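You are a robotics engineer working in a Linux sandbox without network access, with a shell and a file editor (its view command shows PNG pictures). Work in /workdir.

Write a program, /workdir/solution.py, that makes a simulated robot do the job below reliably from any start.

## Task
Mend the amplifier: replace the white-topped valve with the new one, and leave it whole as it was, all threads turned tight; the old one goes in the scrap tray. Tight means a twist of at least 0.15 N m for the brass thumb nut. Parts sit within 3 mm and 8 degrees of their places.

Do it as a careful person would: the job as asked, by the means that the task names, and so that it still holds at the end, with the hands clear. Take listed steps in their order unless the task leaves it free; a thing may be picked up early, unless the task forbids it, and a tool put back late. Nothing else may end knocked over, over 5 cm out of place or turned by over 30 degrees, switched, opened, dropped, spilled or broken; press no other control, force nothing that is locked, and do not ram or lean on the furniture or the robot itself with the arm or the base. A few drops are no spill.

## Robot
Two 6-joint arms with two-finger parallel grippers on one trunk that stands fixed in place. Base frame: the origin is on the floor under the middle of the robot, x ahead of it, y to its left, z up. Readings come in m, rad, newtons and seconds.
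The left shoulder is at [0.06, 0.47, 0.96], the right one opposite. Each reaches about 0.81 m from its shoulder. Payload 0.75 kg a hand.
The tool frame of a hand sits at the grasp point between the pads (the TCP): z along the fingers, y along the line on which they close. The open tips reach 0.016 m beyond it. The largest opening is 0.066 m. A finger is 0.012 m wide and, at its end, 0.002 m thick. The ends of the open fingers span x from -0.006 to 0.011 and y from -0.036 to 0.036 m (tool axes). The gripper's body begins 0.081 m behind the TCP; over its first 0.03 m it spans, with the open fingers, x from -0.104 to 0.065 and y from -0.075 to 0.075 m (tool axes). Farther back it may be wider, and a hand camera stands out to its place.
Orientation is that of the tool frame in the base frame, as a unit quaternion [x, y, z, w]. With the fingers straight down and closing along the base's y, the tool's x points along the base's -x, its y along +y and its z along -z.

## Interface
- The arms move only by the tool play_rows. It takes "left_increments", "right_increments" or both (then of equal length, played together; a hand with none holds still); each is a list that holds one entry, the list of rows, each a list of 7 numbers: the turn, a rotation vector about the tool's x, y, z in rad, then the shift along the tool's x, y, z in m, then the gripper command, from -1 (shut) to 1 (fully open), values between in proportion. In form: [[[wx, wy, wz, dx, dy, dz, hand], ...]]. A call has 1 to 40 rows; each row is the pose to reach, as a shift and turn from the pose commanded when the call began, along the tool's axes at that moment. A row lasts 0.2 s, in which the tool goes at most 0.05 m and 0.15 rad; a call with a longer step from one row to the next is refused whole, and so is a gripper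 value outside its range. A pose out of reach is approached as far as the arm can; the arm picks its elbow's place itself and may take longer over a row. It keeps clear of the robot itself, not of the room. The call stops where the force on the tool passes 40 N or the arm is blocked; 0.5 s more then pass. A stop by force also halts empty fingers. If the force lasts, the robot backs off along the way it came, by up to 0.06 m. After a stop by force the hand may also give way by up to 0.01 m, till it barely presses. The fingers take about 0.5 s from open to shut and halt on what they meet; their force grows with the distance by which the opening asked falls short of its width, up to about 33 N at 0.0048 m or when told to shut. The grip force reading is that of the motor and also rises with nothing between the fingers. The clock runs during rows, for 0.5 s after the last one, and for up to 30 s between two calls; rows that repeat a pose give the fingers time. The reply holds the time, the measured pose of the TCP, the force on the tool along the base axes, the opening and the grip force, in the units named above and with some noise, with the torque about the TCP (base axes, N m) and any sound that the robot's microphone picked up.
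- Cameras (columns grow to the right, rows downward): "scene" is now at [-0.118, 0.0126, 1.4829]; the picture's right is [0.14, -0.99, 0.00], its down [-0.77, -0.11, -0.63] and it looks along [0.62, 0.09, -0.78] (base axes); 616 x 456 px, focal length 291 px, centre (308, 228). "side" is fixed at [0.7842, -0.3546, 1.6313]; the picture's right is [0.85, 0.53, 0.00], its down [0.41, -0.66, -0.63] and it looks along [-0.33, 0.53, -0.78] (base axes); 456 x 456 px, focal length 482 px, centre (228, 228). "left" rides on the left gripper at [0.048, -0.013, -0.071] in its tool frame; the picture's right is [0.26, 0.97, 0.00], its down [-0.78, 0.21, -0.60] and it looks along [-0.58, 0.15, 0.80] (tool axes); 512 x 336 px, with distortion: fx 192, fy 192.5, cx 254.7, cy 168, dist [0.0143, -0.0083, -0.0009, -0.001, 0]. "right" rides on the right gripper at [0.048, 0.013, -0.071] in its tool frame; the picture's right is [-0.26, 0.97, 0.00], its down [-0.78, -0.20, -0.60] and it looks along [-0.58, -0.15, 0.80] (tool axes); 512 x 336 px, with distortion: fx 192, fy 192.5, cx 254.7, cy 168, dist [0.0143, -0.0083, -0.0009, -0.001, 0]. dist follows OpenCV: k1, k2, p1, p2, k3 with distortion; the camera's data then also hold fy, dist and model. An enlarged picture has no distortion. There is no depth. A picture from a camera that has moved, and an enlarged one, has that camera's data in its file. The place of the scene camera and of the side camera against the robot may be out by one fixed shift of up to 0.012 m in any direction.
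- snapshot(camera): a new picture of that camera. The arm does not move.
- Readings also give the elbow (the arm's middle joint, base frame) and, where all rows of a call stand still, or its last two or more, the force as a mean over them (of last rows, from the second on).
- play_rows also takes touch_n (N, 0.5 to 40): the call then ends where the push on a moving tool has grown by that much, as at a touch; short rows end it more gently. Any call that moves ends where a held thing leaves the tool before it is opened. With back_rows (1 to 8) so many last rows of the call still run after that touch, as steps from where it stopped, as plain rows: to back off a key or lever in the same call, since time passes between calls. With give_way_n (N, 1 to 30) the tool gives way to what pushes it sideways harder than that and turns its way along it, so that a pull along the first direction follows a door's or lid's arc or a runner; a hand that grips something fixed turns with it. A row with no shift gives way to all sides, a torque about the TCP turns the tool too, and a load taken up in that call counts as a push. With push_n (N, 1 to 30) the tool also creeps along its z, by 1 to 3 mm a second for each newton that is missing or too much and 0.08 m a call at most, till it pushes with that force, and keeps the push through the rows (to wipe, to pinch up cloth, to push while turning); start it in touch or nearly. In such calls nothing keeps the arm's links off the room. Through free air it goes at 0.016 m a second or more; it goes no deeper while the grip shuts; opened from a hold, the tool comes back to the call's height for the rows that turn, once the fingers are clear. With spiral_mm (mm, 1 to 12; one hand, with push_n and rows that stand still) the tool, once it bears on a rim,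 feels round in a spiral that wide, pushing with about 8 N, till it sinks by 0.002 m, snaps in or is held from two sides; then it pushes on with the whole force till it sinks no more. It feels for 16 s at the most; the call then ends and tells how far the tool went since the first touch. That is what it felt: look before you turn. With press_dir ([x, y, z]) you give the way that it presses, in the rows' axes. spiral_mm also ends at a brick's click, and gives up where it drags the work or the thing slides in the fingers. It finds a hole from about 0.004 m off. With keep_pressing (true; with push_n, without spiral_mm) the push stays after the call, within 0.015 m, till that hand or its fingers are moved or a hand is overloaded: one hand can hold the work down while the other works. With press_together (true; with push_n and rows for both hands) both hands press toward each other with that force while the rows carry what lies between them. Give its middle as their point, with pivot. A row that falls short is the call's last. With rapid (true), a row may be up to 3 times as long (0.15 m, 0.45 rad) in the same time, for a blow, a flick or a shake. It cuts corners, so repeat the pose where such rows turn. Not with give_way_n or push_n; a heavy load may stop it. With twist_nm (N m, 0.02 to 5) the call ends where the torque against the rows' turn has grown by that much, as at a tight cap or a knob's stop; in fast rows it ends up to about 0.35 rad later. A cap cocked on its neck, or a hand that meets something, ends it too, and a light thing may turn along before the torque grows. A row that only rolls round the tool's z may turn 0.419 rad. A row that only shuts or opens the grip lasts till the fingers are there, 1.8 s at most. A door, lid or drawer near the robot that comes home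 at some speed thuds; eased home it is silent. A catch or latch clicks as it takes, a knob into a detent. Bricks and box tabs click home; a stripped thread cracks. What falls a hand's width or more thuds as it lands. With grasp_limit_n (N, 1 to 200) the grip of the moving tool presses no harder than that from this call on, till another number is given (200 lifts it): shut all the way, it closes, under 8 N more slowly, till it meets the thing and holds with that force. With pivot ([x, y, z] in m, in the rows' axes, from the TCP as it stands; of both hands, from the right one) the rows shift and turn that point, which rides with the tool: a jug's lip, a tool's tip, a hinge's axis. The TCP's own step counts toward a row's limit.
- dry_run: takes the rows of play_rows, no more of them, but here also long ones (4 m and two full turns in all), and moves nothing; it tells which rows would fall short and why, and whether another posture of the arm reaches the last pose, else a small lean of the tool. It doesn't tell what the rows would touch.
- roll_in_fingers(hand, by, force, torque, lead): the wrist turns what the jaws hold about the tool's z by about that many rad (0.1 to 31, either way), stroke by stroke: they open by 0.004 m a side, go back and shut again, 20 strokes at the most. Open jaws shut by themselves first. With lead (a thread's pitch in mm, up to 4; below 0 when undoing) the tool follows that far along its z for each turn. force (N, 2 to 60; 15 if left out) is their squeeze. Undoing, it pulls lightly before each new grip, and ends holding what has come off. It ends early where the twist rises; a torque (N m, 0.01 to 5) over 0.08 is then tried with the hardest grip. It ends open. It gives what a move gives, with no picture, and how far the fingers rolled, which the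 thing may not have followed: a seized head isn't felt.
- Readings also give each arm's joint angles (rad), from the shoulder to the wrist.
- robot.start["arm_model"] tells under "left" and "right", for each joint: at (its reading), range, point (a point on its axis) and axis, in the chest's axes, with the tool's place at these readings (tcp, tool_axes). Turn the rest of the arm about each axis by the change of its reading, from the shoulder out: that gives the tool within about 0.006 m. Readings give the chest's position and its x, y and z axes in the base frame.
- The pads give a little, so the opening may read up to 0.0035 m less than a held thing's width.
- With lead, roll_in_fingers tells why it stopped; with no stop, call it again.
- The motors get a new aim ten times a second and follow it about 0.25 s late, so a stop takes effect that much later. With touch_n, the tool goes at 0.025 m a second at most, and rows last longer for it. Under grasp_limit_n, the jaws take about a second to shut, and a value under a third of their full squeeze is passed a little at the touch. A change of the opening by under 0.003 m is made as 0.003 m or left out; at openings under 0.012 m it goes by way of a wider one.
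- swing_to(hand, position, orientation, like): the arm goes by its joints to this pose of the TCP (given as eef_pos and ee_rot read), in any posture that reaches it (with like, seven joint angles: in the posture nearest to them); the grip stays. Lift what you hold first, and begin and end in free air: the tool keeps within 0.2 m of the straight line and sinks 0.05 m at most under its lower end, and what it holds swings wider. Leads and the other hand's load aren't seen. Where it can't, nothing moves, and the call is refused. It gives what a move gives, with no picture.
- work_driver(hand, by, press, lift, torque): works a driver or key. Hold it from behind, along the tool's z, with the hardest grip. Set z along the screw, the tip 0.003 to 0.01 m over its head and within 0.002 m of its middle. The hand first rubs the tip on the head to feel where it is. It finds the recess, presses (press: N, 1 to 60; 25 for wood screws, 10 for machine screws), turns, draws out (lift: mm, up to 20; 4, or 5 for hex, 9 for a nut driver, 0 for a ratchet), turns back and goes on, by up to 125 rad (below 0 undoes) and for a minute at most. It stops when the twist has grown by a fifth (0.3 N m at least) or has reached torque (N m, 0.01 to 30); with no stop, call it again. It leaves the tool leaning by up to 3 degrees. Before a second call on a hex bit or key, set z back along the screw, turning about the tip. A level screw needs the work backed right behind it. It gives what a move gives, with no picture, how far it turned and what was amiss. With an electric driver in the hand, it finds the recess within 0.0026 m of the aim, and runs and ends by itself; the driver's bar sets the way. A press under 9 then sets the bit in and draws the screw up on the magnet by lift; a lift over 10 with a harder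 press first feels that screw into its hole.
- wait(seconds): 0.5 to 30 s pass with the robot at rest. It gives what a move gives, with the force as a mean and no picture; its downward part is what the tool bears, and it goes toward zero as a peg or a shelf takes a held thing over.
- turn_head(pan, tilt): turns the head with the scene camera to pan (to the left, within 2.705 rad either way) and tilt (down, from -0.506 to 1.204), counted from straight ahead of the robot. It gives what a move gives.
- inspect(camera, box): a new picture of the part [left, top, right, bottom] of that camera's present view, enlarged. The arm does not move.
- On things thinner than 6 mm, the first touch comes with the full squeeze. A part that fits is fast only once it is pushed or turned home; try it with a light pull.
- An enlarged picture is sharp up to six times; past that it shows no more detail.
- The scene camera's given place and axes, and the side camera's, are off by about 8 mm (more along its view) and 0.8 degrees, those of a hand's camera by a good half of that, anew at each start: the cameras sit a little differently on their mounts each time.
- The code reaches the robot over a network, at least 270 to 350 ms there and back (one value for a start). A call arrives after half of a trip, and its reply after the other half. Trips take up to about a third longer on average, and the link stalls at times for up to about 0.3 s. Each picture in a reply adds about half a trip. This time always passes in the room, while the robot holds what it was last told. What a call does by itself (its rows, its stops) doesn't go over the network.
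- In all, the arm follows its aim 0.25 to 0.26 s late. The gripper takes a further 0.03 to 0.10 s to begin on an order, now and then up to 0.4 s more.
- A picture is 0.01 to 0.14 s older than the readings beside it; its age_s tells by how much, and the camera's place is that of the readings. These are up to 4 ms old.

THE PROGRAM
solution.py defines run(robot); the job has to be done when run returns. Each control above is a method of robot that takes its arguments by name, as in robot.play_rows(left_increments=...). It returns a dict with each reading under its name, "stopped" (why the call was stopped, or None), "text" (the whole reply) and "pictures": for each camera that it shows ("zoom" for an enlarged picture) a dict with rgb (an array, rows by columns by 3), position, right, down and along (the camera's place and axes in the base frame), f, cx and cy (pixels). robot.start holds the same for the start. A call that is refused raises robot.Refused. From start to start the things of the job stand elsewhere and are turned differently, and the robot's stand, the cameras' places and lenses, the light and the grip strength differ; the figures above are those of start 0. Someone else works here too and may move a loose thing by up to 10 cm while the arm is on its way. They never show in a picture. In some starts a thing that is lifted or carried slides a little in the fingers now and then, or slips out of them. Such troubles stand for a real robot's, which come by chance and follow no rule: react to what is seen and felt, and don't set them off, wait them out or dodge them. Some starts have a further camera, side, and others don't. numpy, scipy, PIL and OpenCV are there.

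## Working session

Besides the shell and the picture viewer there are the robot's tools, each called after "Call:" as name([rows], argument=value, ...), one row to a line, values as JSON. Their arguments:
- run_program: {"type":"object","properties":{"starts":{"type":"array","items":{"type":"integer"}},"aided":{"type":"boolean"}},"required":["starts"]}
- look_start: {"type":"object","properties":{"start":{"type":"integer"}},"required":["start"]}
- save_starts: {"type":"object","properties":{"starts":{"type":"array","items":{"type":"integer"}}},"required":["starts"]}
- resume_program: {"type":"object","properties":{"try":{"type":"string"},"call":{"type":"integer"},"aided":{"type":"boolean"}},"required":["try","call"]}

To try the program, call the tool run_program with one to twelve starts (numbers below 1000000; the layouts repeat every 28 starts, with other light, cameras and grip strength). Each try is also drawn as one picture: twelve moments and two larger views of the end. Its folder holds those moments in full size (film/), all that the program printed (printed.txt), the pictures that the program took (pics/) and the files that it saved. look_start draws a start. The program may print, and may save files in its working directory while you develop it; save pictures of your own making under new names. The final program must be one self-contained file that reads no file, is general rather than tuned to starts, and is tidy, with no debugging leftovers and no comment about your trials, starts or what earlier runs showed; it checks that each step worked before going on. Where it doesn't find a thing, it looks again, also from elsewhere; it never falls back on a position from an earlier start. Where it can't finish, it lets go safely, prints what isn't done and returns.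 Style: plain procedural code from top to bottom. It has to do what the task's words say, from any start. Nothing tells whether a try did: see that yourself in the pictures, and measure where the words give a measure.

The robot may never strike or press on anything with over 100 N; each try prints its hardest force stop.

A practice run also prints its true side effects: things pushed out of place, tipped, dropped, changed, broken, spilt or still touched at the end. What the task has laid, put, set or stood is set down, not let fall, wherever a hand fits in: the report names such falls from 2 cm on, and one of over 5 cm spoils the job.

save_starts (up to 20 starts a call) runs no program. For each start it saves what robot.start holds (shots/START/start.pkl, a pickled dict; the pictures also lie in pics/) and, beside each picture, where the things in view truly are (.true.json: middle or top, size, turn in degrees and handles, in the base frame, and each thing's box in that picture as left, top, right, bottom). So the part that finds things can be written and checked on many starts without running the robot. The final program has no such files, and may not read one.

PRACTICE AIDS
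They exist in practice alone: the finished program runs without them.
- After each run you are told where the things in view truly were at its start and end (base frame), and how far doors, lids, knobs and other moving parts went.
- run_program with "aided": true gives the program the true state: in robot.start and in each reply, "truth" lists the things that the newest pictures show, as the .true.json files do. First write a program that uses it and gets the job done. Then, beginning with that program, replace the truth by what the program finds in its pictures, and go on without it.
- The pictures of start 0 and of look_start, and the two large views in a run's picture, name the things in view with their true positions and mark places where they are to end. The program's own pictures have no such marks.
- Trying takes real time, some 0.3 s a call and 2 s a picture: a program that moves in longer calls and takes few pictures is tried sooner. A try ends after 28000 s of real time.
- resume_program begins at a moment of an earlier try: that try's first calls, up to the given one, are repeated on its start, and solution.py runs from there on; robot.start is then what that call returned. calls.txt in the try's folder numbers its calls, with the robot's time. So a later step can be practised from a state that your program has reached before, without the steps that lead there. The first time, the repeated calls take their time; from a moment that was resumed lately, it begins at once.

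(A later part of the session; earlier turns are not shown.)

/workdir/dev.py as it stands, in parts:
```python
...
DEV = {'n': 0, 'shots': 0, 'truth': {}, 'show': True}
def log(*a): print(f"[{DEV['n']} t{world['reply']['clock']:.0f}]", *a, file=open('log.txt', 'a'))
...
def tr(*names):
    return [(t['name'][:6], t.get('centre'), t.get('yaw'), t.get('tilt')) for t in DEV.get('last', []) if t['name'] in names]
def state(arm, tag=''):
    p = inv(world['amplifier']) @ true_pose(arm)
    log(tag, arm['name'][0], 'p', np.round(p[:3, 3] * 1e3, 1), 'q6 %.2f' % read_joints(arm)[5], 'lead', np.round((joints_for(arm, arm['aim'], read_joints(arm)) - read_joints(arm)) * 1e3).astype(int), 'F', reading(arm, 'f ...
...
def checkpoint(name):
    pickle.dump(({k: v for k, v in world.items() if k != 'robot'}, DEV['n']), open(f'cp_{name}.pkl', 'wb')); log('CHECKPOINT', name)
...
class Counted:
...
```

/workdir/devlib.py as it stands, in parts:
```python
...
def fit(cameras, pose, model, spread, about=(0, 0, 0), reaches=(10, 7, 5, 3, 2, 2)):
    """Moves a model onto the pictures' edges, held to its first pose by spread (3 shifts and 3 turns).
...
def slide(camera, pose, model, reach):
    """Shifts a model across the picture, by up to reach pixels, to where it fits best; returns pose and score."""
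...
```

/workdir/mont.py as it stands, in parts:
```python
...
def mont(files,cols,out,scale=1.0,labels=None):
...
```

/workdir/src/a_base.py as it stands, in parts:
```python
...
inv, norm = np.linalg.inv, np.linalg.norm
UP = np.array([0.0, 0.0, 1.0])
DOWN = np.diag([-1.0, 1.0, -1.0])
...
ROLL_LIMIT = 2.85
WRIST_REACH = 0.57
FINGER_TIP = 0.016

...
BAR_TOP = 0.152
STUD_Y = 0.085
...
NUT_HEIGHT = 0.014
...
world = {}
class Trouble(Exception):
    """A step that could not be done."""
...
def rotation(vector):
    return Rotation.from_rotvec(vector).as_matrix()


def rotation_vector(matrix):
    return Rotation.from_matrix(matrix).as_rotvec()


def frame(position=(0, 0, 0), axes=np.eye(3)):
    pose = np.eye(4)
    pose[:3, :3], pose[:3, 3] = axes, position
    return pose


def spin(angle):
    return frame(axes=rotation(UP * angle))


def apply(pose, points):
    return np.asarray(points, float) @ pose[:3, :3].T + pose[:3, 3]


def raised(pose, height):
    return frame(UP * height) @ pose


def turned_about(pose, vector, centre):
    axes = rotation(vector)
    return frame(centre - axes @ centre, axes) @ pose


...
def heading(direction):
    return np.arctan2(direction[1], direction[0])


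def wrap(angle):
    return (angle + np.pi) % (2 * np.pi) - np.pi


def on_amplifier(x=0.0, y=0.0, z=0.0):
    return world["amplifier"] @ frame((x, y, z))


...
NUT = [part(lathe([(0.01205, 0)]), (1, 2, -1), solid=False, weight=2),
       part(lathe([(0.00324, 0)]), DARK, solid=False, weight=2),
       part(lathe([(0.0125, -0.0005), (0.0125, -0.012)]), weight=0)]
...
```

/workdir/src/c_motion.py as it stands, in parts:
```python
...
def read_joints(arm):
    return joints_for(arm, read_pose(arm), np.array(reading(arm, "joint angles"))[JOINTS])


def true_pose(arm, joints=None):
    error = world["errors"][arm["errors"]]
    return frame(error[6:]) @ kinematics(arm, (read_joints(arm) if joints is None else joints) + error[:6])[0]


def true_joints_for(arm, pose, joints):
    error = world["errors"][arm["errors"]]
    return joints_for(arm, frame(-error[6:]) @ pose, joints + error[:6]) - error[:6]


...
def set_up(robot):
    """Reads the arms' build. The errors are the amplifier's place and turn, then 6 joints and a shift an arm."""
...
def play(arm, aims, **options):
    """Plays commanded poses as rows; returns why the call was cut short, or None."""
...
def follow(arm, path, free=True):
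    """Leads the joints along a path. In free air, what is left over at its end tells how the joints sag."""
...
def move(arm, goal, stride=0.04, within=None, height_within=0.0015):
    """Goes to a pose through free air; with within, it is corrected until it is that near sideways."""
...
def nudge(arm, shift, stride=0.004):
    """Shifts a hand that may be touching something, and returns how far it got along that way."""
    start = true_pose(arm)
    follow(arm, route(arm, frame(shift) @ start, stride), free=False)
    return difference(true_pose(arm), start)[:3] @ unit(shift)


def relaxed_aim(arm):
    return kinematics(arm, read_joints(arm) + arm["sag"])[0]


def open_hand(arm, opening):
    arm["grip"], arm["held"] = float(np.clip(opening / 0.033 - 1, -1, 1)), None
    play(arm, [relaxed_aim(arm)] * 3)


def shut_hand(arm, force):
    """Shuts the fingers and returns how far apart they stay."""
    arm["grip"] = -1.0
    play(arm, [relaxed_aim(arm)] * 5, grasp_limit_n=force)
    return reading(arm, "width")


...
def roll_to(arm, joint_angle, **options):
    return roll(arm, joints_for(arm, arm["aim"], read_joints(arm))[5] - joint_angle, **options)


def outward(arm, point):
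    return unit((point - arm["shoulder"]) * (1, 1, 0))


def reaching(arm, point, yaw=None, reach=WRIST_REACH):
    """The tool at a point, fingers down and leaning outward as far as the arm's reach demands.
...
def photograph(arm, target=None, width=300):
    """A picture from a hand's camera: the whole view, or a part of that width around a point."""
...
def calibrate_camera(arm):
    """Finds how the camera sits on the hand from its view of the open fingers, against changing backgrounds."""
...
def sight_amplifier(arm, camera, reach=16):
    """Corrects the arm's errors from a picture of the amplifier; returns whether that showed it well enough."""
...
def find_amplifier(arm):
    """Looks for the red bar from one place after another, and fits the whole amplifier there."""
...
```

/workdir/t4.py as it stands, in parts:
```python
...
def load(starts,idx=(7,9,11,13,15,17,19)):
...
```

```bash
cd /workdir && cat dev.py build.py e1.py mont.py
```

```text
# ======================= dev harness
import pickle, os
np.set_printoptions(precision=4, suppress=True, linewidth=200)
DEV = {'n': 0, 'shots': 0, 'truth': {}, 'show': True}
def log(*a): print(f"[{DEV['n']} t{world['reply']['clock']:.0f}]", *a, file=open('log.txt', 'a'))
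def said(arm, stop):
    t = ' | '.join(l for l in world['reply']['text'].split('\n') if l and not l.startswith(('left_', 'right_', 'chest', 'head', 'clock', 'left joints', 'right joints', 'Played', 'played')))
    if stop or 'sound' in t.lower() or 'heard' in t.lower(): log('SAID', arm['name'], stop, '::', t[:300])
def truth(r):
    DEV['last'] = r.get('truth', [])
    for t in r.get('truth', []): DEV['truth'][t['name']] = [u for u in r['truth'] if u['name'] == t['name']]
def tr(*names):
    return [(t['name'][:6], t.get('centre'), t.get('yaw'), t.get('tilt')) for t in DEV.get('last', []) if t['name'] in names]
def state(arm, tag=''):
    p = inv(world['amplifier']) @ true_pose(arm)
    log(tag, arm['name'][0], 'p', np.round(p[:3, 3] * 1e3, 1), 'q6 %.2f' % read_joints(arm)[5], 'lead', np.round((joints_for(arm, arm['aim'], read_joints(arm)) - read_joints(arm)) * 1e3).astype(int), 'F', reading(arm, 'force'), 'T', reading(arm, 'torque'), 'w', reading(arm, 'width'), reading(arm, 'finger_force'))
def overlay(camera, pose, model, s=1.5):
    im = cv2.resize((255 * (camera['image'][..., ::-1] / 255) ** .8).astype(np.uint8), None, fx=s, fy=s, interpolation=cv2.INTER_CUBIC)
    P, n, c, w = outline(camera, pose, model)
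    if len(P):
        uv = project(camera, P); off, w = find_edges(camera, uv, n, c, 2)
        for q, o, a in zip(uv, off, w):
            cv2.circle(im, tuple(np.round(((q + .5) * s - .5) * 16).astype(int).tolist()), 14, (0, 255, 0) if abs(o) < 1 and a > .3 else (255, 0, 255), -1, cv2.LINE_AA, 4)
    return im
def show(cameras, pose, model, quality):
    if not DEV['show']: return
    for camera in cameras:
        im = overlay(camera, pose, model); cv2.putText(im, 'q%.2f' % quality, (5, im.shape[0] - 8), 0, .6, (0, 255, 255), 2)
        DEV['shots'] += 1; cv2.imwrite(f"f{DEV['n']:04d}_{DEV['shots']:03d}.jpg", im, [1, 88])
def keep(camera, tag, **more):
    pickle.dump(dict(camera=dict(camera, image=camera['image'].astype(np.uint8)), amplifier=world.get('amplifier'), truth=DEV.get('last'), **more), open(f"k{DEV['n']:04d}_{tag}.pkl", 'wb'))
def checkpoint(name):
    pickle.dump(({k: v for k, v in world.items() if k != 'robot'}, DEV['n']), open(f'cp_{name}.pkl', 'wb')); log('CHECKPOINT', name)
def restore(robot, path):
    w, DEV['n'] = pickle.load(open(path, 'rb')); world.update(w); world['robot'] = robot
class Counted:
    def __init__(s, r): s.r = r; s.start = r.start; s.Refused = r.Refused
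    def __getattr__(s, k):
        f = getattr(s.r, k)
        def g(**kw):
            out = f(**kw); DEV['n'] += 1; return out
        return g
import sys,glob,re
src=''.join(open(f).read() for f in sorted(glob.glob('/workdir/src/*.py')))
if sys.argv[1]=='final':
    src=''.join(l for l in src.splitlines(True) if not l.rstrip().endswith('#DEV'))
    open('/workdir/solution.py','w').write(src.rstrip()+'\n')
else:
    dev=open('/workdir/dev.py').read()
    open('/workdir/devlib.py','w').write(src+dev)
    if sys.argv[1]!='lib': open('/workdir/solution.py','w').write(src+dev+open(sys.argv[1]).read())
def nut_grip(arm, side, lift=0.0):
    top = on_amplifier(0, side * STUD_Y, BAR_TOP + NUT_HEIGHT + lift)[:3, 3]
    tool = reaching(arm, top + 0.005 * UP)
    return frame(top - 0.0055 * UP - 0.010 * tool[:3, 2], tool[:3, :3])
def peek(arm, tag):
    photograph(arm, apply(true_pose(arm), (0, 0, 0.01)), 120); state(arm, tag); log('   ', tr('brass thumb nut'))
def run(robot):
    robot = Counted(robot); set_up(robot); L, R = world['left'], world['right']
    move(R, reaching(R, (0.3, -0.3, 1.08), 0)); move(L, reaching(L, (0.36, 0.12, 1.11), 0))
    calibrate_camera(L); calibrate_camera(R); find_amplifier(L)
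    log(world['amplifier'][:3, 3], np.degrees(heading(world['amplifier'][:3, 0])))
    side = 1
    for h in (0.07, 0.03):
        g = nut_grip(L, side); move(L, reaching(L, g[:3, 3] + h * UP))
        sight_amplifier(L, photograph(L, on_amplifier(0, side * 0.06, BAR_TOP)[:3, 3]))
    log(world['amplifier'][:3, 3], np.degrees(heading(world['amplifier'][:3, 0])), world['errors'][4:13])
    open_hand(L, 0.038)
    move(L, nut_grip(L, side), 0.01, 0.0007); checkpoint('atnut')
    for k in range(9):
        open_hand(L, 0.036); roll_to(L, -ROLL_LIMIT); shut_hand(L, 25)
        if k == 0:
            for i in range(6): roll(L, -0.02); state(L, 'loosen')
        roll_to(L, ROLL_LIMIT); peek(L, f'stroke {k}')
        if k >= 4:
            d = nudge(L, 0.007 * UP); log('pull', d)
            if d > 0.004: break
    checkpoint('off'); peek(L, 'off')
    nudge(L, 0.02 * UP); roll_to(L, 0); c = photograph(L, on_amplifier(0, side * 0.07, BAR_TOP)[:3, 3]); keep(c, 'heldnut')
    roll_to(L, ROLL_LIMIT)
    move(L, frame(nut_grip(L, side, 0.011)[:3, 3], true_pose(L)[:3, :3]), 0.005, 0.0005); peek(L, 'hover')
    log('down', nudge(L, -0.009 * UP)); peek(L, 'down')
    for k in range(9):
        stop = roll_to(L, -ROLL_LIMIT, step=0.3, twist_nm=0.1); peek(L, f'on {k}')
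        if stop: break
        log('pull', nudge(L, 0.006 * UP) if k < 2 else 0)
        open_hand(L, 0.036); roll_to(L, ROLL_LIMIT); shut_hand(L, 25)
    checkpoint('snug')
    for i in range(25): roll(L, 0.03); state(L, 'tighten'); log(world['reply']['text'][:0])
    peek(L, 'end')
import sys,cv2,numpy as np
def mont(files,cols,out,scale=1.0,labels=None):
    ims=[cv2.imread(f) if isinstance(f,str) else f for f in files]
    ims=[cv2.resize(i,None,fx=scale,fy=scale,interpolation=cv2.INTER_AREA if scale<1 else cv2.INTER_CUBIC) for i in ims]
    h=max(i.shape[0] for i in ims);w=max(i.shape[1] for i in ims)
    rows=(len(ims)+cols-1)//cols
    M=np.zeros((rows*h,cols*w,3),np.uint8)
    for k,i in enumerate(ims):
        r,c=divmod(k,cols)
        M[r*h:r*h+i.shape[0],c*w:c*w+i.shape[1]]=i
        l=labels[k] if labels else (files[k].split('/')[-1] if isinstance(files[k],str) else str(k))
        cv2.putText(M,str(l),(c*w+3,r*h+14),0,0.5,(0,0,0),3);cv2.putText(M,str(l),(c*w+3,r*h+14),0,0.5,(0,255,255),1)
    cv2.imwrite(out,M)
if __name__=='__main__':
    mont(sys.argv[4:],int(sys.argv[2]),sys.argv[1],float(sys.argv[3]))
```

```bash
cd /workdir; ls runs | tail -20; ls shots; nproc; cat e3.py
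```

```text
013_start0
014_start0
015_start0
016_start0
017_start0
017_start1
017_start12
017_start14
017_start3
017_start5
017_start7
017_start9
018_start3
018_start9
019_start14
019_start3
019_start9
020_start14
020_start3
020_start9
0
1
10
11
12
13
14
15
16
17
18
19
2
20
21
22
23
24
25
26
27
3
4
5
6
7
8
9
2
def nut_grip(arm, side, lift=0.0):
    top = on_amplifier(0, side * STUD_Y, BAR_TOP + NUT_HEIGHT + lift)[:3, 3]
    tool = reaching(arm, top + 0.005 * UP)
    return frame(top - 0.0055 * UP - 0.010 * tool[:3, 2], tool[:3, :3])
def sync(arm, pose):
    r=world['reply']=world['robot'].swing_to(hand=arm['name'],position=pose[:3,3].tolist(),orientation=Rotation.from_matrix(pose[:3,:3]).as_quat().tolist(),like=reading(arm,'joint angles'))
    arm['aim']=pose
def where(L,tag):
    c=photograph(L, on_amplifier(0, 0.06, BAR_TOP)[:3, 3]); A,q=fit([c],world['amplifier'],amplifier_model(),[.01]*3+[.06]*3,(0,.085,.17))
    state(L,tag); log('      seen',np.round((inv(A)@c['tool'])[:3,3]*1e3,1),np.round(np.degrees(difference(A,world['amplifier'])[3:]),2),'%.2f'%q)
def run(robot):
    robot = Counted(robot); set_up(robot); L, R = world['left'], world['right']; rec=[]
    def note(tag):
        q=read_joints(L); J=kinematics(L,q)[1]; rec.append((tag,q,joints_for(L,L['aim'],q)-q,J.T@np.r_[reading(L,'force'),reading(L,'torque')],read_pose(L)))
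    sync(R, reaching(R, (0.3, -0.3, 1.08), 0)); sync(L, reaching(L, (0.36, 0.12, 1.11), 0))
    calibrate_camera(L); find_amplifier(L)
    side = 1
    for h in (0.07, 0.03):
        g = nut_grip(L, side); move(L, reaching(L, g[:3, 3] + h * UP))
        sight_amplifier(L, photograph(L, on_amplifier(0, side * 0.06, BAR_TOP)[:3, 3]))
    open_hand(L, 0.036)
    move(L, nut_grip(L, side), 0.01, 0.0007); where(L,'open')
    for i in range(3):
        shut_hand(L,25); where(L,'shut'); open_hand(L,.036); where(L,'open')
    shut_hand(L,25); a=L['aim']
    for d in (.005,.010,.015,.020,.025,.0,-.01,-.02,0):
        play(L,[raised(a,d)]*3); where(L,f'pull {d}')
    open_hand(L,.05); move(L,raised(nut_grip(L,side),.06)); rng=np.random.default_rng(1)
    for i in range(70):
        r=rng.uniform(.25,.62); an=rng.uniform(-1.0,-.5); P=L['shoulder']+[r*np.cos(an),r*np.sin(an),rng.uniform(.02,.1)]
        if i%2: P=last+rng.uniform(-.02,.02,3)
        last=P; q0=read_joints(L); path=route(L,reaching(L,P)@spin(rng.uniform(-.3,.3))); follow(L,path); note(path[-1]-path[-2])
    pickle.dump(rec,open('rec.pkl','wb'))
```

View /workdir/start0/pics/000_scene.png

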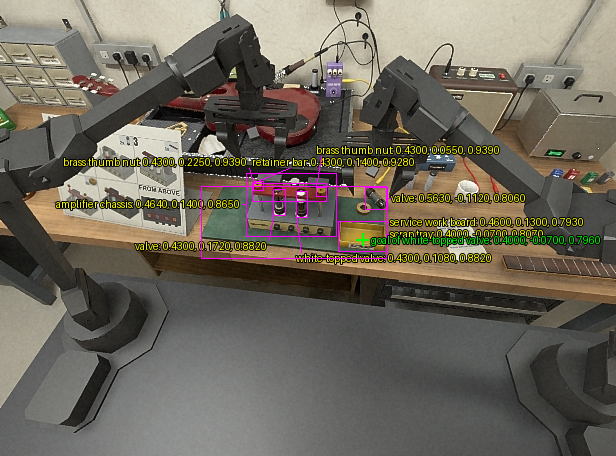

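```bash
cd /workdir && python3 -c "
from mont import mont
mont(['shots/0/pics/000_left.png','shots/0/pics/000_right.png','shots/0/pics/000_side.png','shots/0/pics/000_scene.png'],2,'v/a.png',1.3)
" ; ls shots/0 shots/0/pics; cat shots/0/pics/000_right.true.json | head -c 2500; ls runs/013_start0 runs/013_start0/pics | head -60
```

```text
shots/0:
pics
start.pkl

shots/0/pics:
000_left.json
000_left.png
000_left.true.json
000_right.json
000_right.png
000_right.true.json
000_scene.json
000_scene.png
000_scene.true.json
000_side.json
000_side.png
000_side.true.json
{"time_s": 0.0, "things": [{"name": "retainer bar", "centre": [0.43, 0.14, 0.928], "size": [0.196, 0.038, 0.008], "yaw": -90.0, "tilt": 0, "foot_top_z": [0.924, 0.932], "box": [342, 152, 350, 173]}, {"name": "valve", "centre": [0.43, 0.172, 0.882], "size": [0.032, 0.032, 0.094], "yaw": -90.0, "tilt": 0, "foot_top_z": [0.835, 0.929]}, {"name": "valve", "centre": [0.563, -0.112, 0.806], "size": [0.032, 0.032, 0.094], "yaw": -53.0, "tilt": 90, "foot_top_z": [0.783, 0.829], "box": [244, 176, 276, 200]}, {"name": "brass thumb nut", "centre": [0.43, 0.225, 0.939], "size": [0.025, 0.025, 0.014], "yaw": -90.0, "tilt": 0, "foot_top_z": [0.932, 0.946]}, {"name": "brass thumb nut", "centre": [0.43, 0.055, 0.939], "size": [0.025, 0.025, 0.014], "yaw": -90.0, "tilt": 0, "foot_top_z": [0.932, 0.946], "box": [347, 160, 357, 175]}, {"name": "white-topped valve", "centre": [0.43, 0.108, 0.882], "size": [0.032, 0.032, 0.094], "yaw": -90.0, "tilt": 0, "foot_top_z": [0.835, 0.929]}, {"name": "scrap", "top": [0.4, -0.07, 0.796], "size": [0.124, 0.069], "yaw": -90.0}, {"name": "scrap tray", "centre": [0.4, -0.07, 0.807], "size": [0.13, 0.075, 0.03], "yaw": -90.0, "tilt": 0, "foot_top_z": [0.792, 0.822], "box": [226, 98, 299, 150]},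 {"name": "amplifier chassis", "centre": [0.464, 0.14, 0.865], "size": [0.25, 0.162, 0.147], "yaw": -90.0, "tilt": 0, "foot_top_z": [0.792, 0.939], "box": [306, 79, 477, 195]}, {"name": "service work board", "centre": [0.46, 0.13, 0.793], "size": [0.54, 0.22, 0.026], "yaw": -90.0, "tilt": 0, "foot_top_z": [0.78, 0.806], "box": [223, 31, 519, 186]}]}runs/013_start0:
calls.txt
film
film.png
pics
printed.txt
solution.py

runs/013_start0/pics:
105_left.json
105_left.png
106_zoom.json
106_zoom.png
110_left.json
110_left.png
114_left.json
114_left.png
125_left.json
125_left.png
126_zoom.json
126_zoom.png
129_right.json
129_right.png
```

View /workdir/v/a.png

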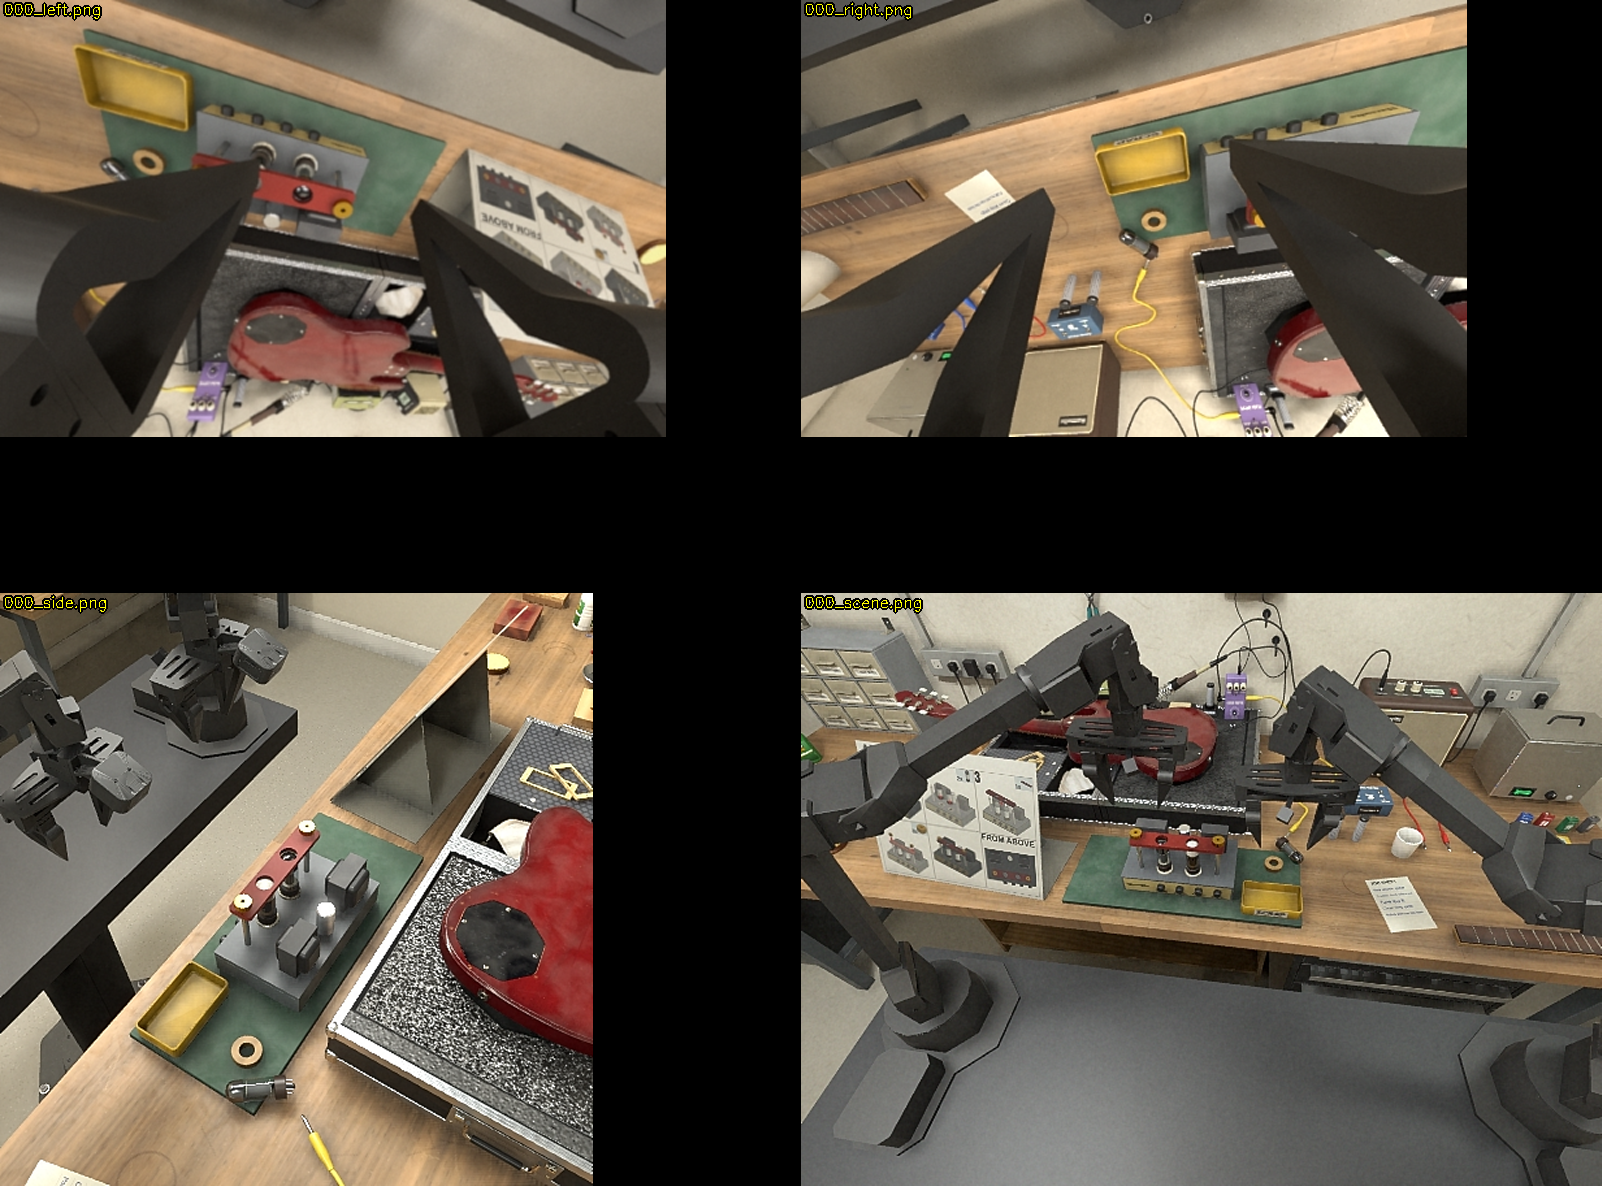

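```bash
cd /workdir && cat runs/020_start9/log.txt | cut -c1-220 | head -70; cat runs/018_start9/log.txt | cut -c1-220 | head -90
```

```text
[3 t4] fingers left 0.8397275478548362 [ 4.8852  0.6667 -7.3743] [ 0.2475  0.4103 -0.1203]
[5 t7] fingers left 0.9339081503826518 [ 4.8953  0.6845 -7.4042] [ 0.2667  0.4793 -0.0826]
[7 t9] fingers left 0.995270486814934 [ 4.894   0.6848 -7.408 ] [ 0.2795  0.4835 -0.0811]
[9 t13] candidate 0.68 [0.4425 0.0945 0.932 ]
[9 t13] candidate 0.41 [0.4425 0.0795 0.932 ]
[9 t13] surprise [-0.  0.  0.] [-1.83  3.03 -0.  ]
[11 t17] amp 0.97
[11 t17] surprise [ 1.   1.4 -0.4] [-0.37  0.19  0.09]
[13 t19] amp 0.94
[13 t19] surprise [ 0.1 -0.  -0.2] [-0.12  0.13  0.  ]
[20 t29] move 5 [-0.6  0.2 -0.1  0.5  2.3 -3.8]
[21 t29] open l p [  0.6  84.8 170.6] q6 0.01 lead [-2 -1 -5  3 -3 -6] F [-3.3, 1.3, 1.7] T [0.21, 0.19, 0.03] w 0.036 0.0
[21 t29]       seen [  0.6  84.3 170.9] [ 0.08 -0.11 -0.01] 0.88
[23 t31] shut l p [  0.7  85.  170.1] q6 0.01 lead [  0 -21 -11   0   2  -2] F [0.2, 0.1, -1.0] T [0.19, 0.02, 0.02] w 0.0238 22.9
[23 t31]       seen [  0.8  84.4 170.5] [ 0.1  -0.1   0.02] 0.87
[25 t33] open l p [  1.3  84.7 170.3] q6 0.01 lead [ -2 -22  -7   2   0  -3] F [4.1, -3.9, 0.9] T [0.23, 0.11, 0.02] w 0.0358 0.0
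[25 t33]       seen [  1.5  83.9 170.5] [ 0.08 -0.09 -0.02] 0.85
[27 t35] shut l p [  1.2  84.7 170.4] q6 0.01 lead [ -2 -21  -9   1  -1  -3] F [-7.4, 5.1, -2.7] T [-0.12, -0.42, 0.01] w 0.0238 23.1
[27 t35]       seen [  1.4  83.9 170.6] [ 0.09 -0.09 -0.01] 0.86
[29 t37] open l p [  1.9  83.9 170.5] q6 0.01 lead [ -1 -23  -7  -2   2  -2] F [4.7, -3.6, 0.8] T [0.18, 0.16, 0.05] w 0.0358 0.0
[29 t37]       seen [  2.1  83.4 170.6] [ 0.09 -0.07 -0.  ] 0.88
[31 t40] shut l p [  1.7  84.  170.5] q6 0.01 lead [ -2 -21  -9   3  -2  -5] F [-8.3, 7.1, -2.9] T [-0.08, -0.43, -0.03] w 0.0238 22.9
[31 t40]       seen [  1.9  83.5 170.6] [ 0.08 -0.07  0.01] 0.87
[33 t42] open l p [  2.3  83.5 170.5] q6 0.01 lead [ -2 -22  -9   3   3  -4] F [3.3, -3.1, 0.1] T [0.19, 0.16, 0.01] w 0.0358 0.1
[33 t42]       seen [  2.4  83.  170.7] [ 0.08 -0.07 -0.01] 0.87
[36 t46] pull 0.005 l p [  2.1  83.6 170.7] q6 0.01 lead [ -2 -24 -21   4  13  -8] F [-7.7, 7.7, -14.4] T [-0.29, -0.24, -0.01] w 0.0238 22.6
[36 t46]       seen [  2.5  83.1 170.8] [ 0.07 -0.09  0.02] 0.87
[38 t48] pull 0.01 l p [  1.8  84.1 172. ] q6 0.01 lead [ -2 -30 -23   5  13  -8] F [-11.1, 10.4, -17.2] T [-0.26, -0.3, 0.0] w 0.0238 23.2
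[38 t48]       seen [  2.3  83.2 172.2] [ 0.09 -0.1   0.03] 0.87
[40 t50] pull 0.015 l p [  1.4  84.2 175.7] q6 0.01 lead [ -3 -33 -23   4   9 -10] F [-12.3, 11.6, -18.5] T [-0.23, -0.3, 0.09] w 0.0238 22.7
[40 t50]       seen [  1.8  83.6 175.8] [ 0.1  -0.1   0.02] 0.87
[42 t52] pull 0.02 l p [  1.5  84.3 179.5] q6 0.01 lead [ -2 -37 -20   4   4 -10] F [-12.0, 10.6, -18.2] T [-0.19, -0.24, 0.02] w 0.0237 22.5
[42 t52]       seen [  1.7  83.7 179.7] [ 0.1  -0.12  0.02] 0.88
[43 t54] SAID left stopped in row 3 (left hand): the held thing left the tool; the commanded pose is now the measured one :: stopped in row 3 (left hand): the held thing left the tool; the commanded pose is now the measu
[44 t54] pull 0.025 l p [  3.4  81.5 186.7] q6 0.00 lead [0 0 0 0 0 0] F [6.4, -5.9, 3.2] T [0.21, 0.13, 0.01] w 0.0 0.1
[44 t54]       seen [  3.7  80.6 187.1] [ 0.07 -0.06  0.01] 0.92
[46 t56] pull 0.0 l p [  3.9  81.2 182. ] q6 0.00 lead [ -2 -11  13  -1 -15   0] F [9.7, -8.9, 6.4] T [0.16, 0.36, 0.01] w 0.0 0.3
[46 t56]       seen [  4.8  80.4 179.6] [-0.15 -0.45 -0.  ] 0.90
[48 t58] pull -0.01 l p [  3.9  81.3 182. ] q6 0.00 lead [ -3   9  15   0 -18   3] F [4.2, -5.4, 13.9] T [0.22, 0.53, 0.01] w 0.0 0.4
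[48 t58]       seen [  4.6  80.5 179.6] [-0.17 -0.46 -0.02] 0.90
[50 t60] pull -0.02 l p [  4.2  81.2 182. ] q6 0.01 lead [ -3  32  11   0 -14   3] F [1.3, -2.1, 20.2] T [0.19, 0.54, 0.01] w 0.0 0.1
[50 t60]       seen [  4.   80.7 182.2] [ 0.09 -0.08  0.01] 0.90
[52 t62] pull 0 l p [  2.8  82.5 187. ] q6 0.00 lead [-2 12 -6  0  1  0] F [-11.1, 8.6, -4.4] T [-0.22, -0.14, 0.01] w 0.0 0.1
[52 t62]       seen [  3.9  81.8 184.6] [-0.19 -0.46 -0.  ] 0.89cat: runs/018_start9/log.txt: No such file or directory
```

```bash
cd /workdir && python3 -c "
import pickle,numpy as np
L=pickle.load(open('lay.pkl','rb'))
print(type(L), L[0] if not isinstance(L,tuple) else [type(x) for x in L])
import json,glob
for s in range(28):
    T={}
    for f in glob.glob(f'shots/{s}/pics/*.true.json'):
        for t in json.load(open(f))['things']:
            if t['name']=='valve' and abs(t['centre'][2]-.882)<.003: continue
            T[t['name']]=t
    B=np.array(T['retainer bar']['centre']); 
    r=lambda p,y:np.hypot(p[0]-.06,p[1]-y)
    v=T.get('valve'); y=T['scrap tray']
    print(s,B[:2],'n+ %.3f n- L %.3f R %.3f sock %.3f'%(r(B+[0,.085,0],.47),r(B-[0,.085,0],.47),r(B-[0,.085,0],-.47),r(B-[0,.032,0],.47)),'| V',v and (np.round(np.array(v['centre'])-[B[0],B[1],.78],3).tolist(),v['yaw'],v['tilt'],round(r(v['centre'],-.47),3)),'| T',np.round(np.array(y['centre'])-[B[0],B[1],.78],3).tolist(),y['yaw'],y['tilt'])
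" 2>&1 | cut -c1-220
```

```text
Traceback (most recent call last):
  File "<string>", line 14, in <module>
    v=T.get('valve'); y=T['scrap tray']
                        ~^^^^^^^^^^^^^^
KeyError: 'scrap tray'
<class 'dict'> {'B': [0.43, 0.14, 0.928], 'V': {'name': 'valve', 'centre': [0.563, -0.112, 0.806], 'size': [0.032, 0.032, 0.094], 'yaw': -53.0, 'tilt': 90, 'foot_top_z': [0.783, 0.829], 'box': [173, 371, 227, 392]}, 'Y':
0 [0.43 0.14] n+ 0.444 n- L 0.556 R 0.642 sock 0.518 | V ([0.133, -0.252, 0.026], -53.0, 90, np.float64(0.617)) | T [-0.03, -0.21, 0.027] -90.0 0
1 [0.38 0.09] n+ 0.435 n- L 0.564 R 0.573 sock 0.522 | V ([0.081, -0.275, 0.026], 123.0, 90, np.float64(0.492)) | T [-0.018, -0.216, 0.027] -117.0 0
2 [0.48 0.14] n+ 0.486 n- L 0.590 R 0.672 sock 0.554 | V ([0.184, -0.256, 0.015], 33.0, 91, np.float64(0.7)) | T [-0.03, -0.21, 0.027] -90.0 0
3 [0.33 0.09] n+ 0.400 n- L 0.538 R 0.546 sock 0.493 | V ([0.173, -0.227, 0.015], 13.0, 91, np.float64(0.554)) | T [0.011, -0.254, 0.027] 88.0 0
4 [0.33 0.04] n+ 0.438 n- L 0.581 R 0.504 sock 0.535 | V ([0.164, -0.248, 0.022], 54.0, 79, np.float64(0.507)) | T [0.006, -0.257, 0.027] -83.0 0
5 [0.33 0.09] n+ 0.400 n- L 0.538 R 0.546 sock 0.493 | V ([0.189, -0.218, 0.015], 169.0, 91, np.float64(0.572)) | T [-0.03, -0.21, 0.027] -90.0 0
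6 [0.38 0.04] n+ 0.471 n- L 0.606 R 0.532 sock 0.562 | V ([-0.094, -0.019, 0.022], 176.0, 104, np.float64(0.541)) | T [-0.03, -0.21, 0.027] -90.0 0
```

```bash
cd /workdir && python3 -c "
import pickle,numpy as np
L=pickle.load(open('lay.pkl','rb'))
for s in range(28):
    T=L[s]; B=np.array(T['B']); 
    r=lambda p,y:float(np.hypot(p[0]-.06,p[1]-y))
    v=T['V']; y=T['Y']
    print(s,B[:2],'n- L %.3f R %.3f sock %.3f'%(r(B-[0,.085,0],.47),r(B-[0,.085,0],-.47),r(B-[0,.032,0],.47)),'| V',v and (np.round((np.array(v['centre'])-[B[0],B[1],.78])*1e3).astype(int).tolist(),v['yaw'],v['tilt'],round(r(v['centre'],-.47),3)),'| T',y and (np.round((np.array(y['centre'])-[B[0],B[1],.78])*1e3).astype(int).tolist(),y['yaw'],y['tilt']))
" 2>&1 | cut -c1-220
```

```text
0 [0.43 0.14] n- L 0.556 R 0.642 sock 0.518 | V ([133, -252, 26], -53.0, 90, 0.617) | T ([-30, -210, 27], -90.0, 0)
1 [0.38 0.09] n- L 0.564 R 0.573 sock 0.522 | V ([81, -275, 26], 123.0, 90, 0.492) | T ([-18, -216, 27], -117.0, 0)
2 [0.48 0.14] n- L 0.590 R 0.672 sock 0.554 | V ([184, -256, 15], 33.0, 91, 0.7) | T ([-30, -210, 27], -90.0, 0)
3 [0.33 0.09] n- L 0.538 R 0.546 sock 0.493 | V ([173, -227, 15], 13.0, 91, 0.554) | T ([11, -254, 27], 88.0, 0)
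4 [0.33 0.04] n- L 0.581 R 0.504 sock 0.535 | V ([164, -248, 22], 54.0, 79, 0.507) | T ([6, -257, 27], -83.0, 0)
5 [0.33 0.09] n- L 0.538 R 0.546 sock 0.493 | V ([189, -218, 15], 169.0, 91, 0.572) | T ([-30, -210, 27], -90.0, 0)
6 [0.38 0.04] n- L 0.606 R 0.532 sock 0.562 | V ([-94, -19, 22], 176.0, 104, 0.541) | T ([-30, -210, 27], -90.0, 0)
7 [0.38 0.19] n- L 0.485 R 0.658 sock 0.447 | V ([109, -187, 27], -39.0, 91, 0.639) | T None
8 [0.43 0.09] n- L 0.594 R 0.602 sock 0.554 | V ([104, -333, 15], 114.0, 91, 0.526) | T ([-30, -210, 27], -90.0, 0)
9 [0.43 0.09] n- L 0.594 R 0.602 sock 0.554 | V ([175, -188, 15], 37.0, 91, 0.66) | T ([31, -273, 27], -42.0, 0)
10 [0.48 0.14] n- L 0.590 R 0.672 sock 0.554 | V ([67, -253, 27], -43.0, 91, 0.604) | T ([-30, -210, 27], -90.0, 0)
11 [0.33 0.14] n- L 0.495 R 0.590 sock 0.452 | V ([-79, -25, 26], -22.0, 90, 0.615) | T ([17, -278, 27], 130.0, 0)
12 [0.43 0.09] n- L 0.594 R 0.602 sock 0.554 | V ([126, -316, 15], -98.0, 91, 0.553) | T ([7, -263, 27], 38.0, 0)
13 [0.38 0.14] n- L 0.524 R 0.615 sock 0.483 | V ([158, -311, 15], -28.0, 91, 0.564) | T ([-22, -234, 27], 50.0, 0)
14 [0.43 0.09] n- L 0.594 R 0.602 sock 0.554 | V ([73, -250, 27], 165.0, 91, 0.541) | T ([-30, -210, 27], -90.0, 0)
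15 [0.38 0.14] n- L 0.524 R 0.615 sock 0.483 | V ([19, -231, 27], -76.0, 91, 0.508) | T ([157, -240, 24], -93.0, 12)
16 [0.48 0.19] n- L 0.556 R 0.712 sock 0.523 | V ([110, -245, 27], 109.0, 91, 0.673) | T ([-30, -210, 27], -90.0, 0)
17 [0.43 0.14] n- L 0.556 R 0.642 sock 0.518 | V ([129, -230, 26], 129.0, 90, 0.627) | T ([-30, -210, 27], -90.0, 0)
18 [0.38 0.04] n- L 0.606 R 0.532 sock 0.562 | V ([165, -246, 21], -61.0, 80, 0.552) | T ([-19, -225, 27], -54.0, 0)
19 [0.48 0.19] n- L 0.556 R 0.712 sock 0.523 | V ([62, -272, 26], 30.0, 90, 0.619) | T ([-30, -210, 27], -90.0, 0)
20 [0.33 0.09] n- L 0.538 R 0.546 sock 0.493 | V ([91, -309, 15], -90.0, 91, 0.44) | T ([-7, -250, 27], -92.0, 0)
21 [0.43 0.09] n- L 0.594 R 0.602 sock 0.554 | V ([142, -250, 26], -36.0, 110, 0.599) | T ([-51, -188, 27], 6.0, 0)
22 [0.33 0.14] n- L 0.495 R 0.590 sock 0.452 | V ([85, -215, 61], -90.0, 0, 0.531) | T ([22, -293, 24], 5.0, 13)
23 [0.38 0.04] n- L 0.606 R 0.532 sock 0.562 | V ([180, -233, 15], 173.0, 91, 0.572) | T ([-30, -210, 27], -90.0, 0)
24 [0.38 0.09] n- L 0.564 R 0.573 sock 0.522 | V ([113, -270, 27], 169.0, 93, 0.521) | T ([-30, -210, 27], -90.0, 0)
25 [0.48 0.14] n- L 0.590 R 0.672 sock 0.554 | V ([87, -332, 16], 54.0, 91, 0.578) | T ([-30, -210, 27], -90.0, 0)
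26 [0.38 0.14] n- L 0.524 R 0.615 sock 0.483 | V ([189, -210, 15], 171.0, 91, 0.647) | T ([-30, -210, 27], -90.0, 0)
27 [0.33 0.09] n- L 0.538 R 0.546 sock 0.493 | V ([188, -226, 15], -23.0, 91, 0.567) | T ([-14, -242, 27], -62.0, 0)
```

```bash
cd /workdir && python3 - <<'E'
import re
s=open('src/c_motion.py').read()
s=s.replace('''def open_hand(arm, opening):
    arm["grip"], arm["held"] = float(np.clip(opening / 0.033 - 1, -1, 1)), None
    play(arm, [relaxed_aim(arm)] * 3)
''','''def open_hand(arm, opening):
    arm["grip"], arm["held"] = float(np.clip(opening / 0.033 - 1, -1, 1)), None
    play(arm, [relaxed_aim(arm)] * 3)
''')
open('src/c_motion.py','w').write(s)
d=open('dev.py').read()
d=d.replace('''    if stop or 'sound' in t.lower() or 'heard' in t.lower(): log('SAID', arm['name'], stop, '::', t[:300])''','''    if t.strip() and t not in DEV.setdefault('seen', set()) or stop: log('SAID', arm['name'], stop, '::', t[:400])
    if not stop and 'sound' not in t.lower(): DEV['seen'].add(t)''')
open('dev.py','w').write(d)
E
cat > src/d_nuts.py <<'E'


# ---------------------------------------------------------------- the thumb nuts

def stud_point(side, height=0.0):
    """The middle of a nut's top when it stands that high over the bar."""
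    return on_amplifier(0, side * STUD_Y, BAR_TOP + NUT_HEIGHT + height)[:3, 3]


def nut_lean(arm, top):
    """The lean for turning a nut there: none to speak of if the wrist can roll, else enough for short strokes."""
    for lean in np.radians(np.arange(41)):
        swing = 0 if lean < ROLLING_LEAN else SHORT_STROKE
        wrist = apply(turned_about(nut_grip(arm, top, lean), UP * swing, top), (0, 0, -0.2))
        if norm(wrist - arm["shoulder"]) <= WRIST_REACH + 0.005:
            return lean
    raise Trouble("a nut is out of reach")


def nut_grip(arm, top, lean):
    out = outward(arm, top)
    axes = rotation(np.cross(out, UP) * lean) @ rotation(UP * heading(out)) @ DOWN
    return frame(top - 0.0055 * UP - axes @ (0.007 * np.sin(lean), 0, 0.0115), axes)


def swing(arm, centre, angle, free, sink=0.0):
    """Turns the whole hand about the upright through centre; a positive angle undoes a nut."""
    path, start, count = [read_joints(arm)], true_pose(arm), int(abs(angle) / 0.12) + 1
    for share in np.arange(1, count + 1) / count:
        path.append(true_joints_for(arm, raised(turned_about(start, UP * angle * share, centre), -sink * share), path[-1]))
    return follow(arm, path, free)


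def stroke(arm, side, height, lean, way, force):
    """Takes the nut on a stud and turns it once: way 1 undoes it, way -1 runs it down. Returns the angle."""
    top = stud_point(side, height)
    grip = nut_grip(arm, top, lean)
    if lean < ROLLING_LEAN:
        roll_to(arm, -way * ROLL_LIMIT)
        move(arm, grip @ spin(way * ROLL_LIMIT), 0.01, 0.001)
    else:
        swing(arm, top, wrap(heading(grip[:3, 1]) - way * SHORT_STROKE - heading(true_pose(arm)[:3, 1])), True)
        move(arm, turned_about(grip, -way * SHORT_STROKE * UP, top), 0.01, 0.001)
    width = shut_hand(arm, force)
    state(arm, 'gripped')  #DEV
    if lean < ROLLING_LEAN:
        roll_to(arm, way * ROLL_LIMIT)
        return 2 * ROLL_LIMIT
    swing(arm, top, 2 * way * SHORT_STROKE, False)
    return 2 * SHORT_STROKE


def sight_nut(arm, guess):
    """The pose of a nut near guess, and how well it was seen."""
    camera = photograph(arm, guess[:3, 3], 130)
    return fit([camera], slide(camera, guess, NUT, 24)[0], NUT, [0.003] * 3 + [0.03, 0.03, 0.001])
E
sed -i 's/^FINGER_TIP = 0.016/FINGER_TIP = 0.016\nROLLING_LEAN = np.radians(5.5)\nSHORT_STROKE = np.radians(48)/' src/a_base.py
cat > e4.py <<'E'
def peek(arm, side, h, tag):
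    p,q = sight_nut(arm, frame(stud_point(side,h))); d=(inv(frame(stud_point(side)))@p)
    state(arm, tag); t=[x for x in tr('brass thumb nut') if abs(x[1][1]-stud_point(side)[1])<.03]
    log('     nut', np.round(d[:3,3]*1e3,1), np.round(np.degrees(rotation_vector(d[:3,:3])),1), 'q%.2f'%q, t and t[0][1:])
    return d[2,3]
def run(robot):
    robot = Counted(robot); set_up(robot); L, R = world['left'], world['right']
    move(R, reaching(R, (0.3, -0.3, 1.08), 0)); move(L, reaching(L, (0.36, 0.12, 1.11), 0))
    calibrate_camera(L); find_amplifier(L)
    side = -1; lean = nut_lean(L, stud_point(side)); log('lean', np.degrees(lean))
    for h in (0.07, 0.03):
        move(L, nut_grip(L, stud_point(side, h), lean))
        sight_amplifier(L, photograph(L, on_amplifier(0, side * 0.06, BAR_TOP)[:3, 3]))
    open_hand(L, 0.038); move(L, nut_grip(L, stud_point(side), lean), 0.01, 0.001); checkpoint('atnut')
    h = 0
    for k in range(30):
        h += stroke(L, side, h, lean, 1, 200 if k == 0 else 25) / 2 / np.pi * 0.001
        seen = peek(L, side, h, f'stroke {k} h {h*1e3:.1f}')
        if h > 0.005:
            z = true_pose(L)[2, 3]
            for i in range(3):
                if true_pose(L)[2, 3] - z < 0.0035: nudge(L, 0.004 * UP)
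            if peek(L, side, h + 0.002, 'pulled') > 0.0085: break
        open_hand(L, 0.038)
    nudge(L, 0.02 * UP, 0.01); checkpoint('off')
E
python3 build.py e4.py
```

```text
(no output)
```

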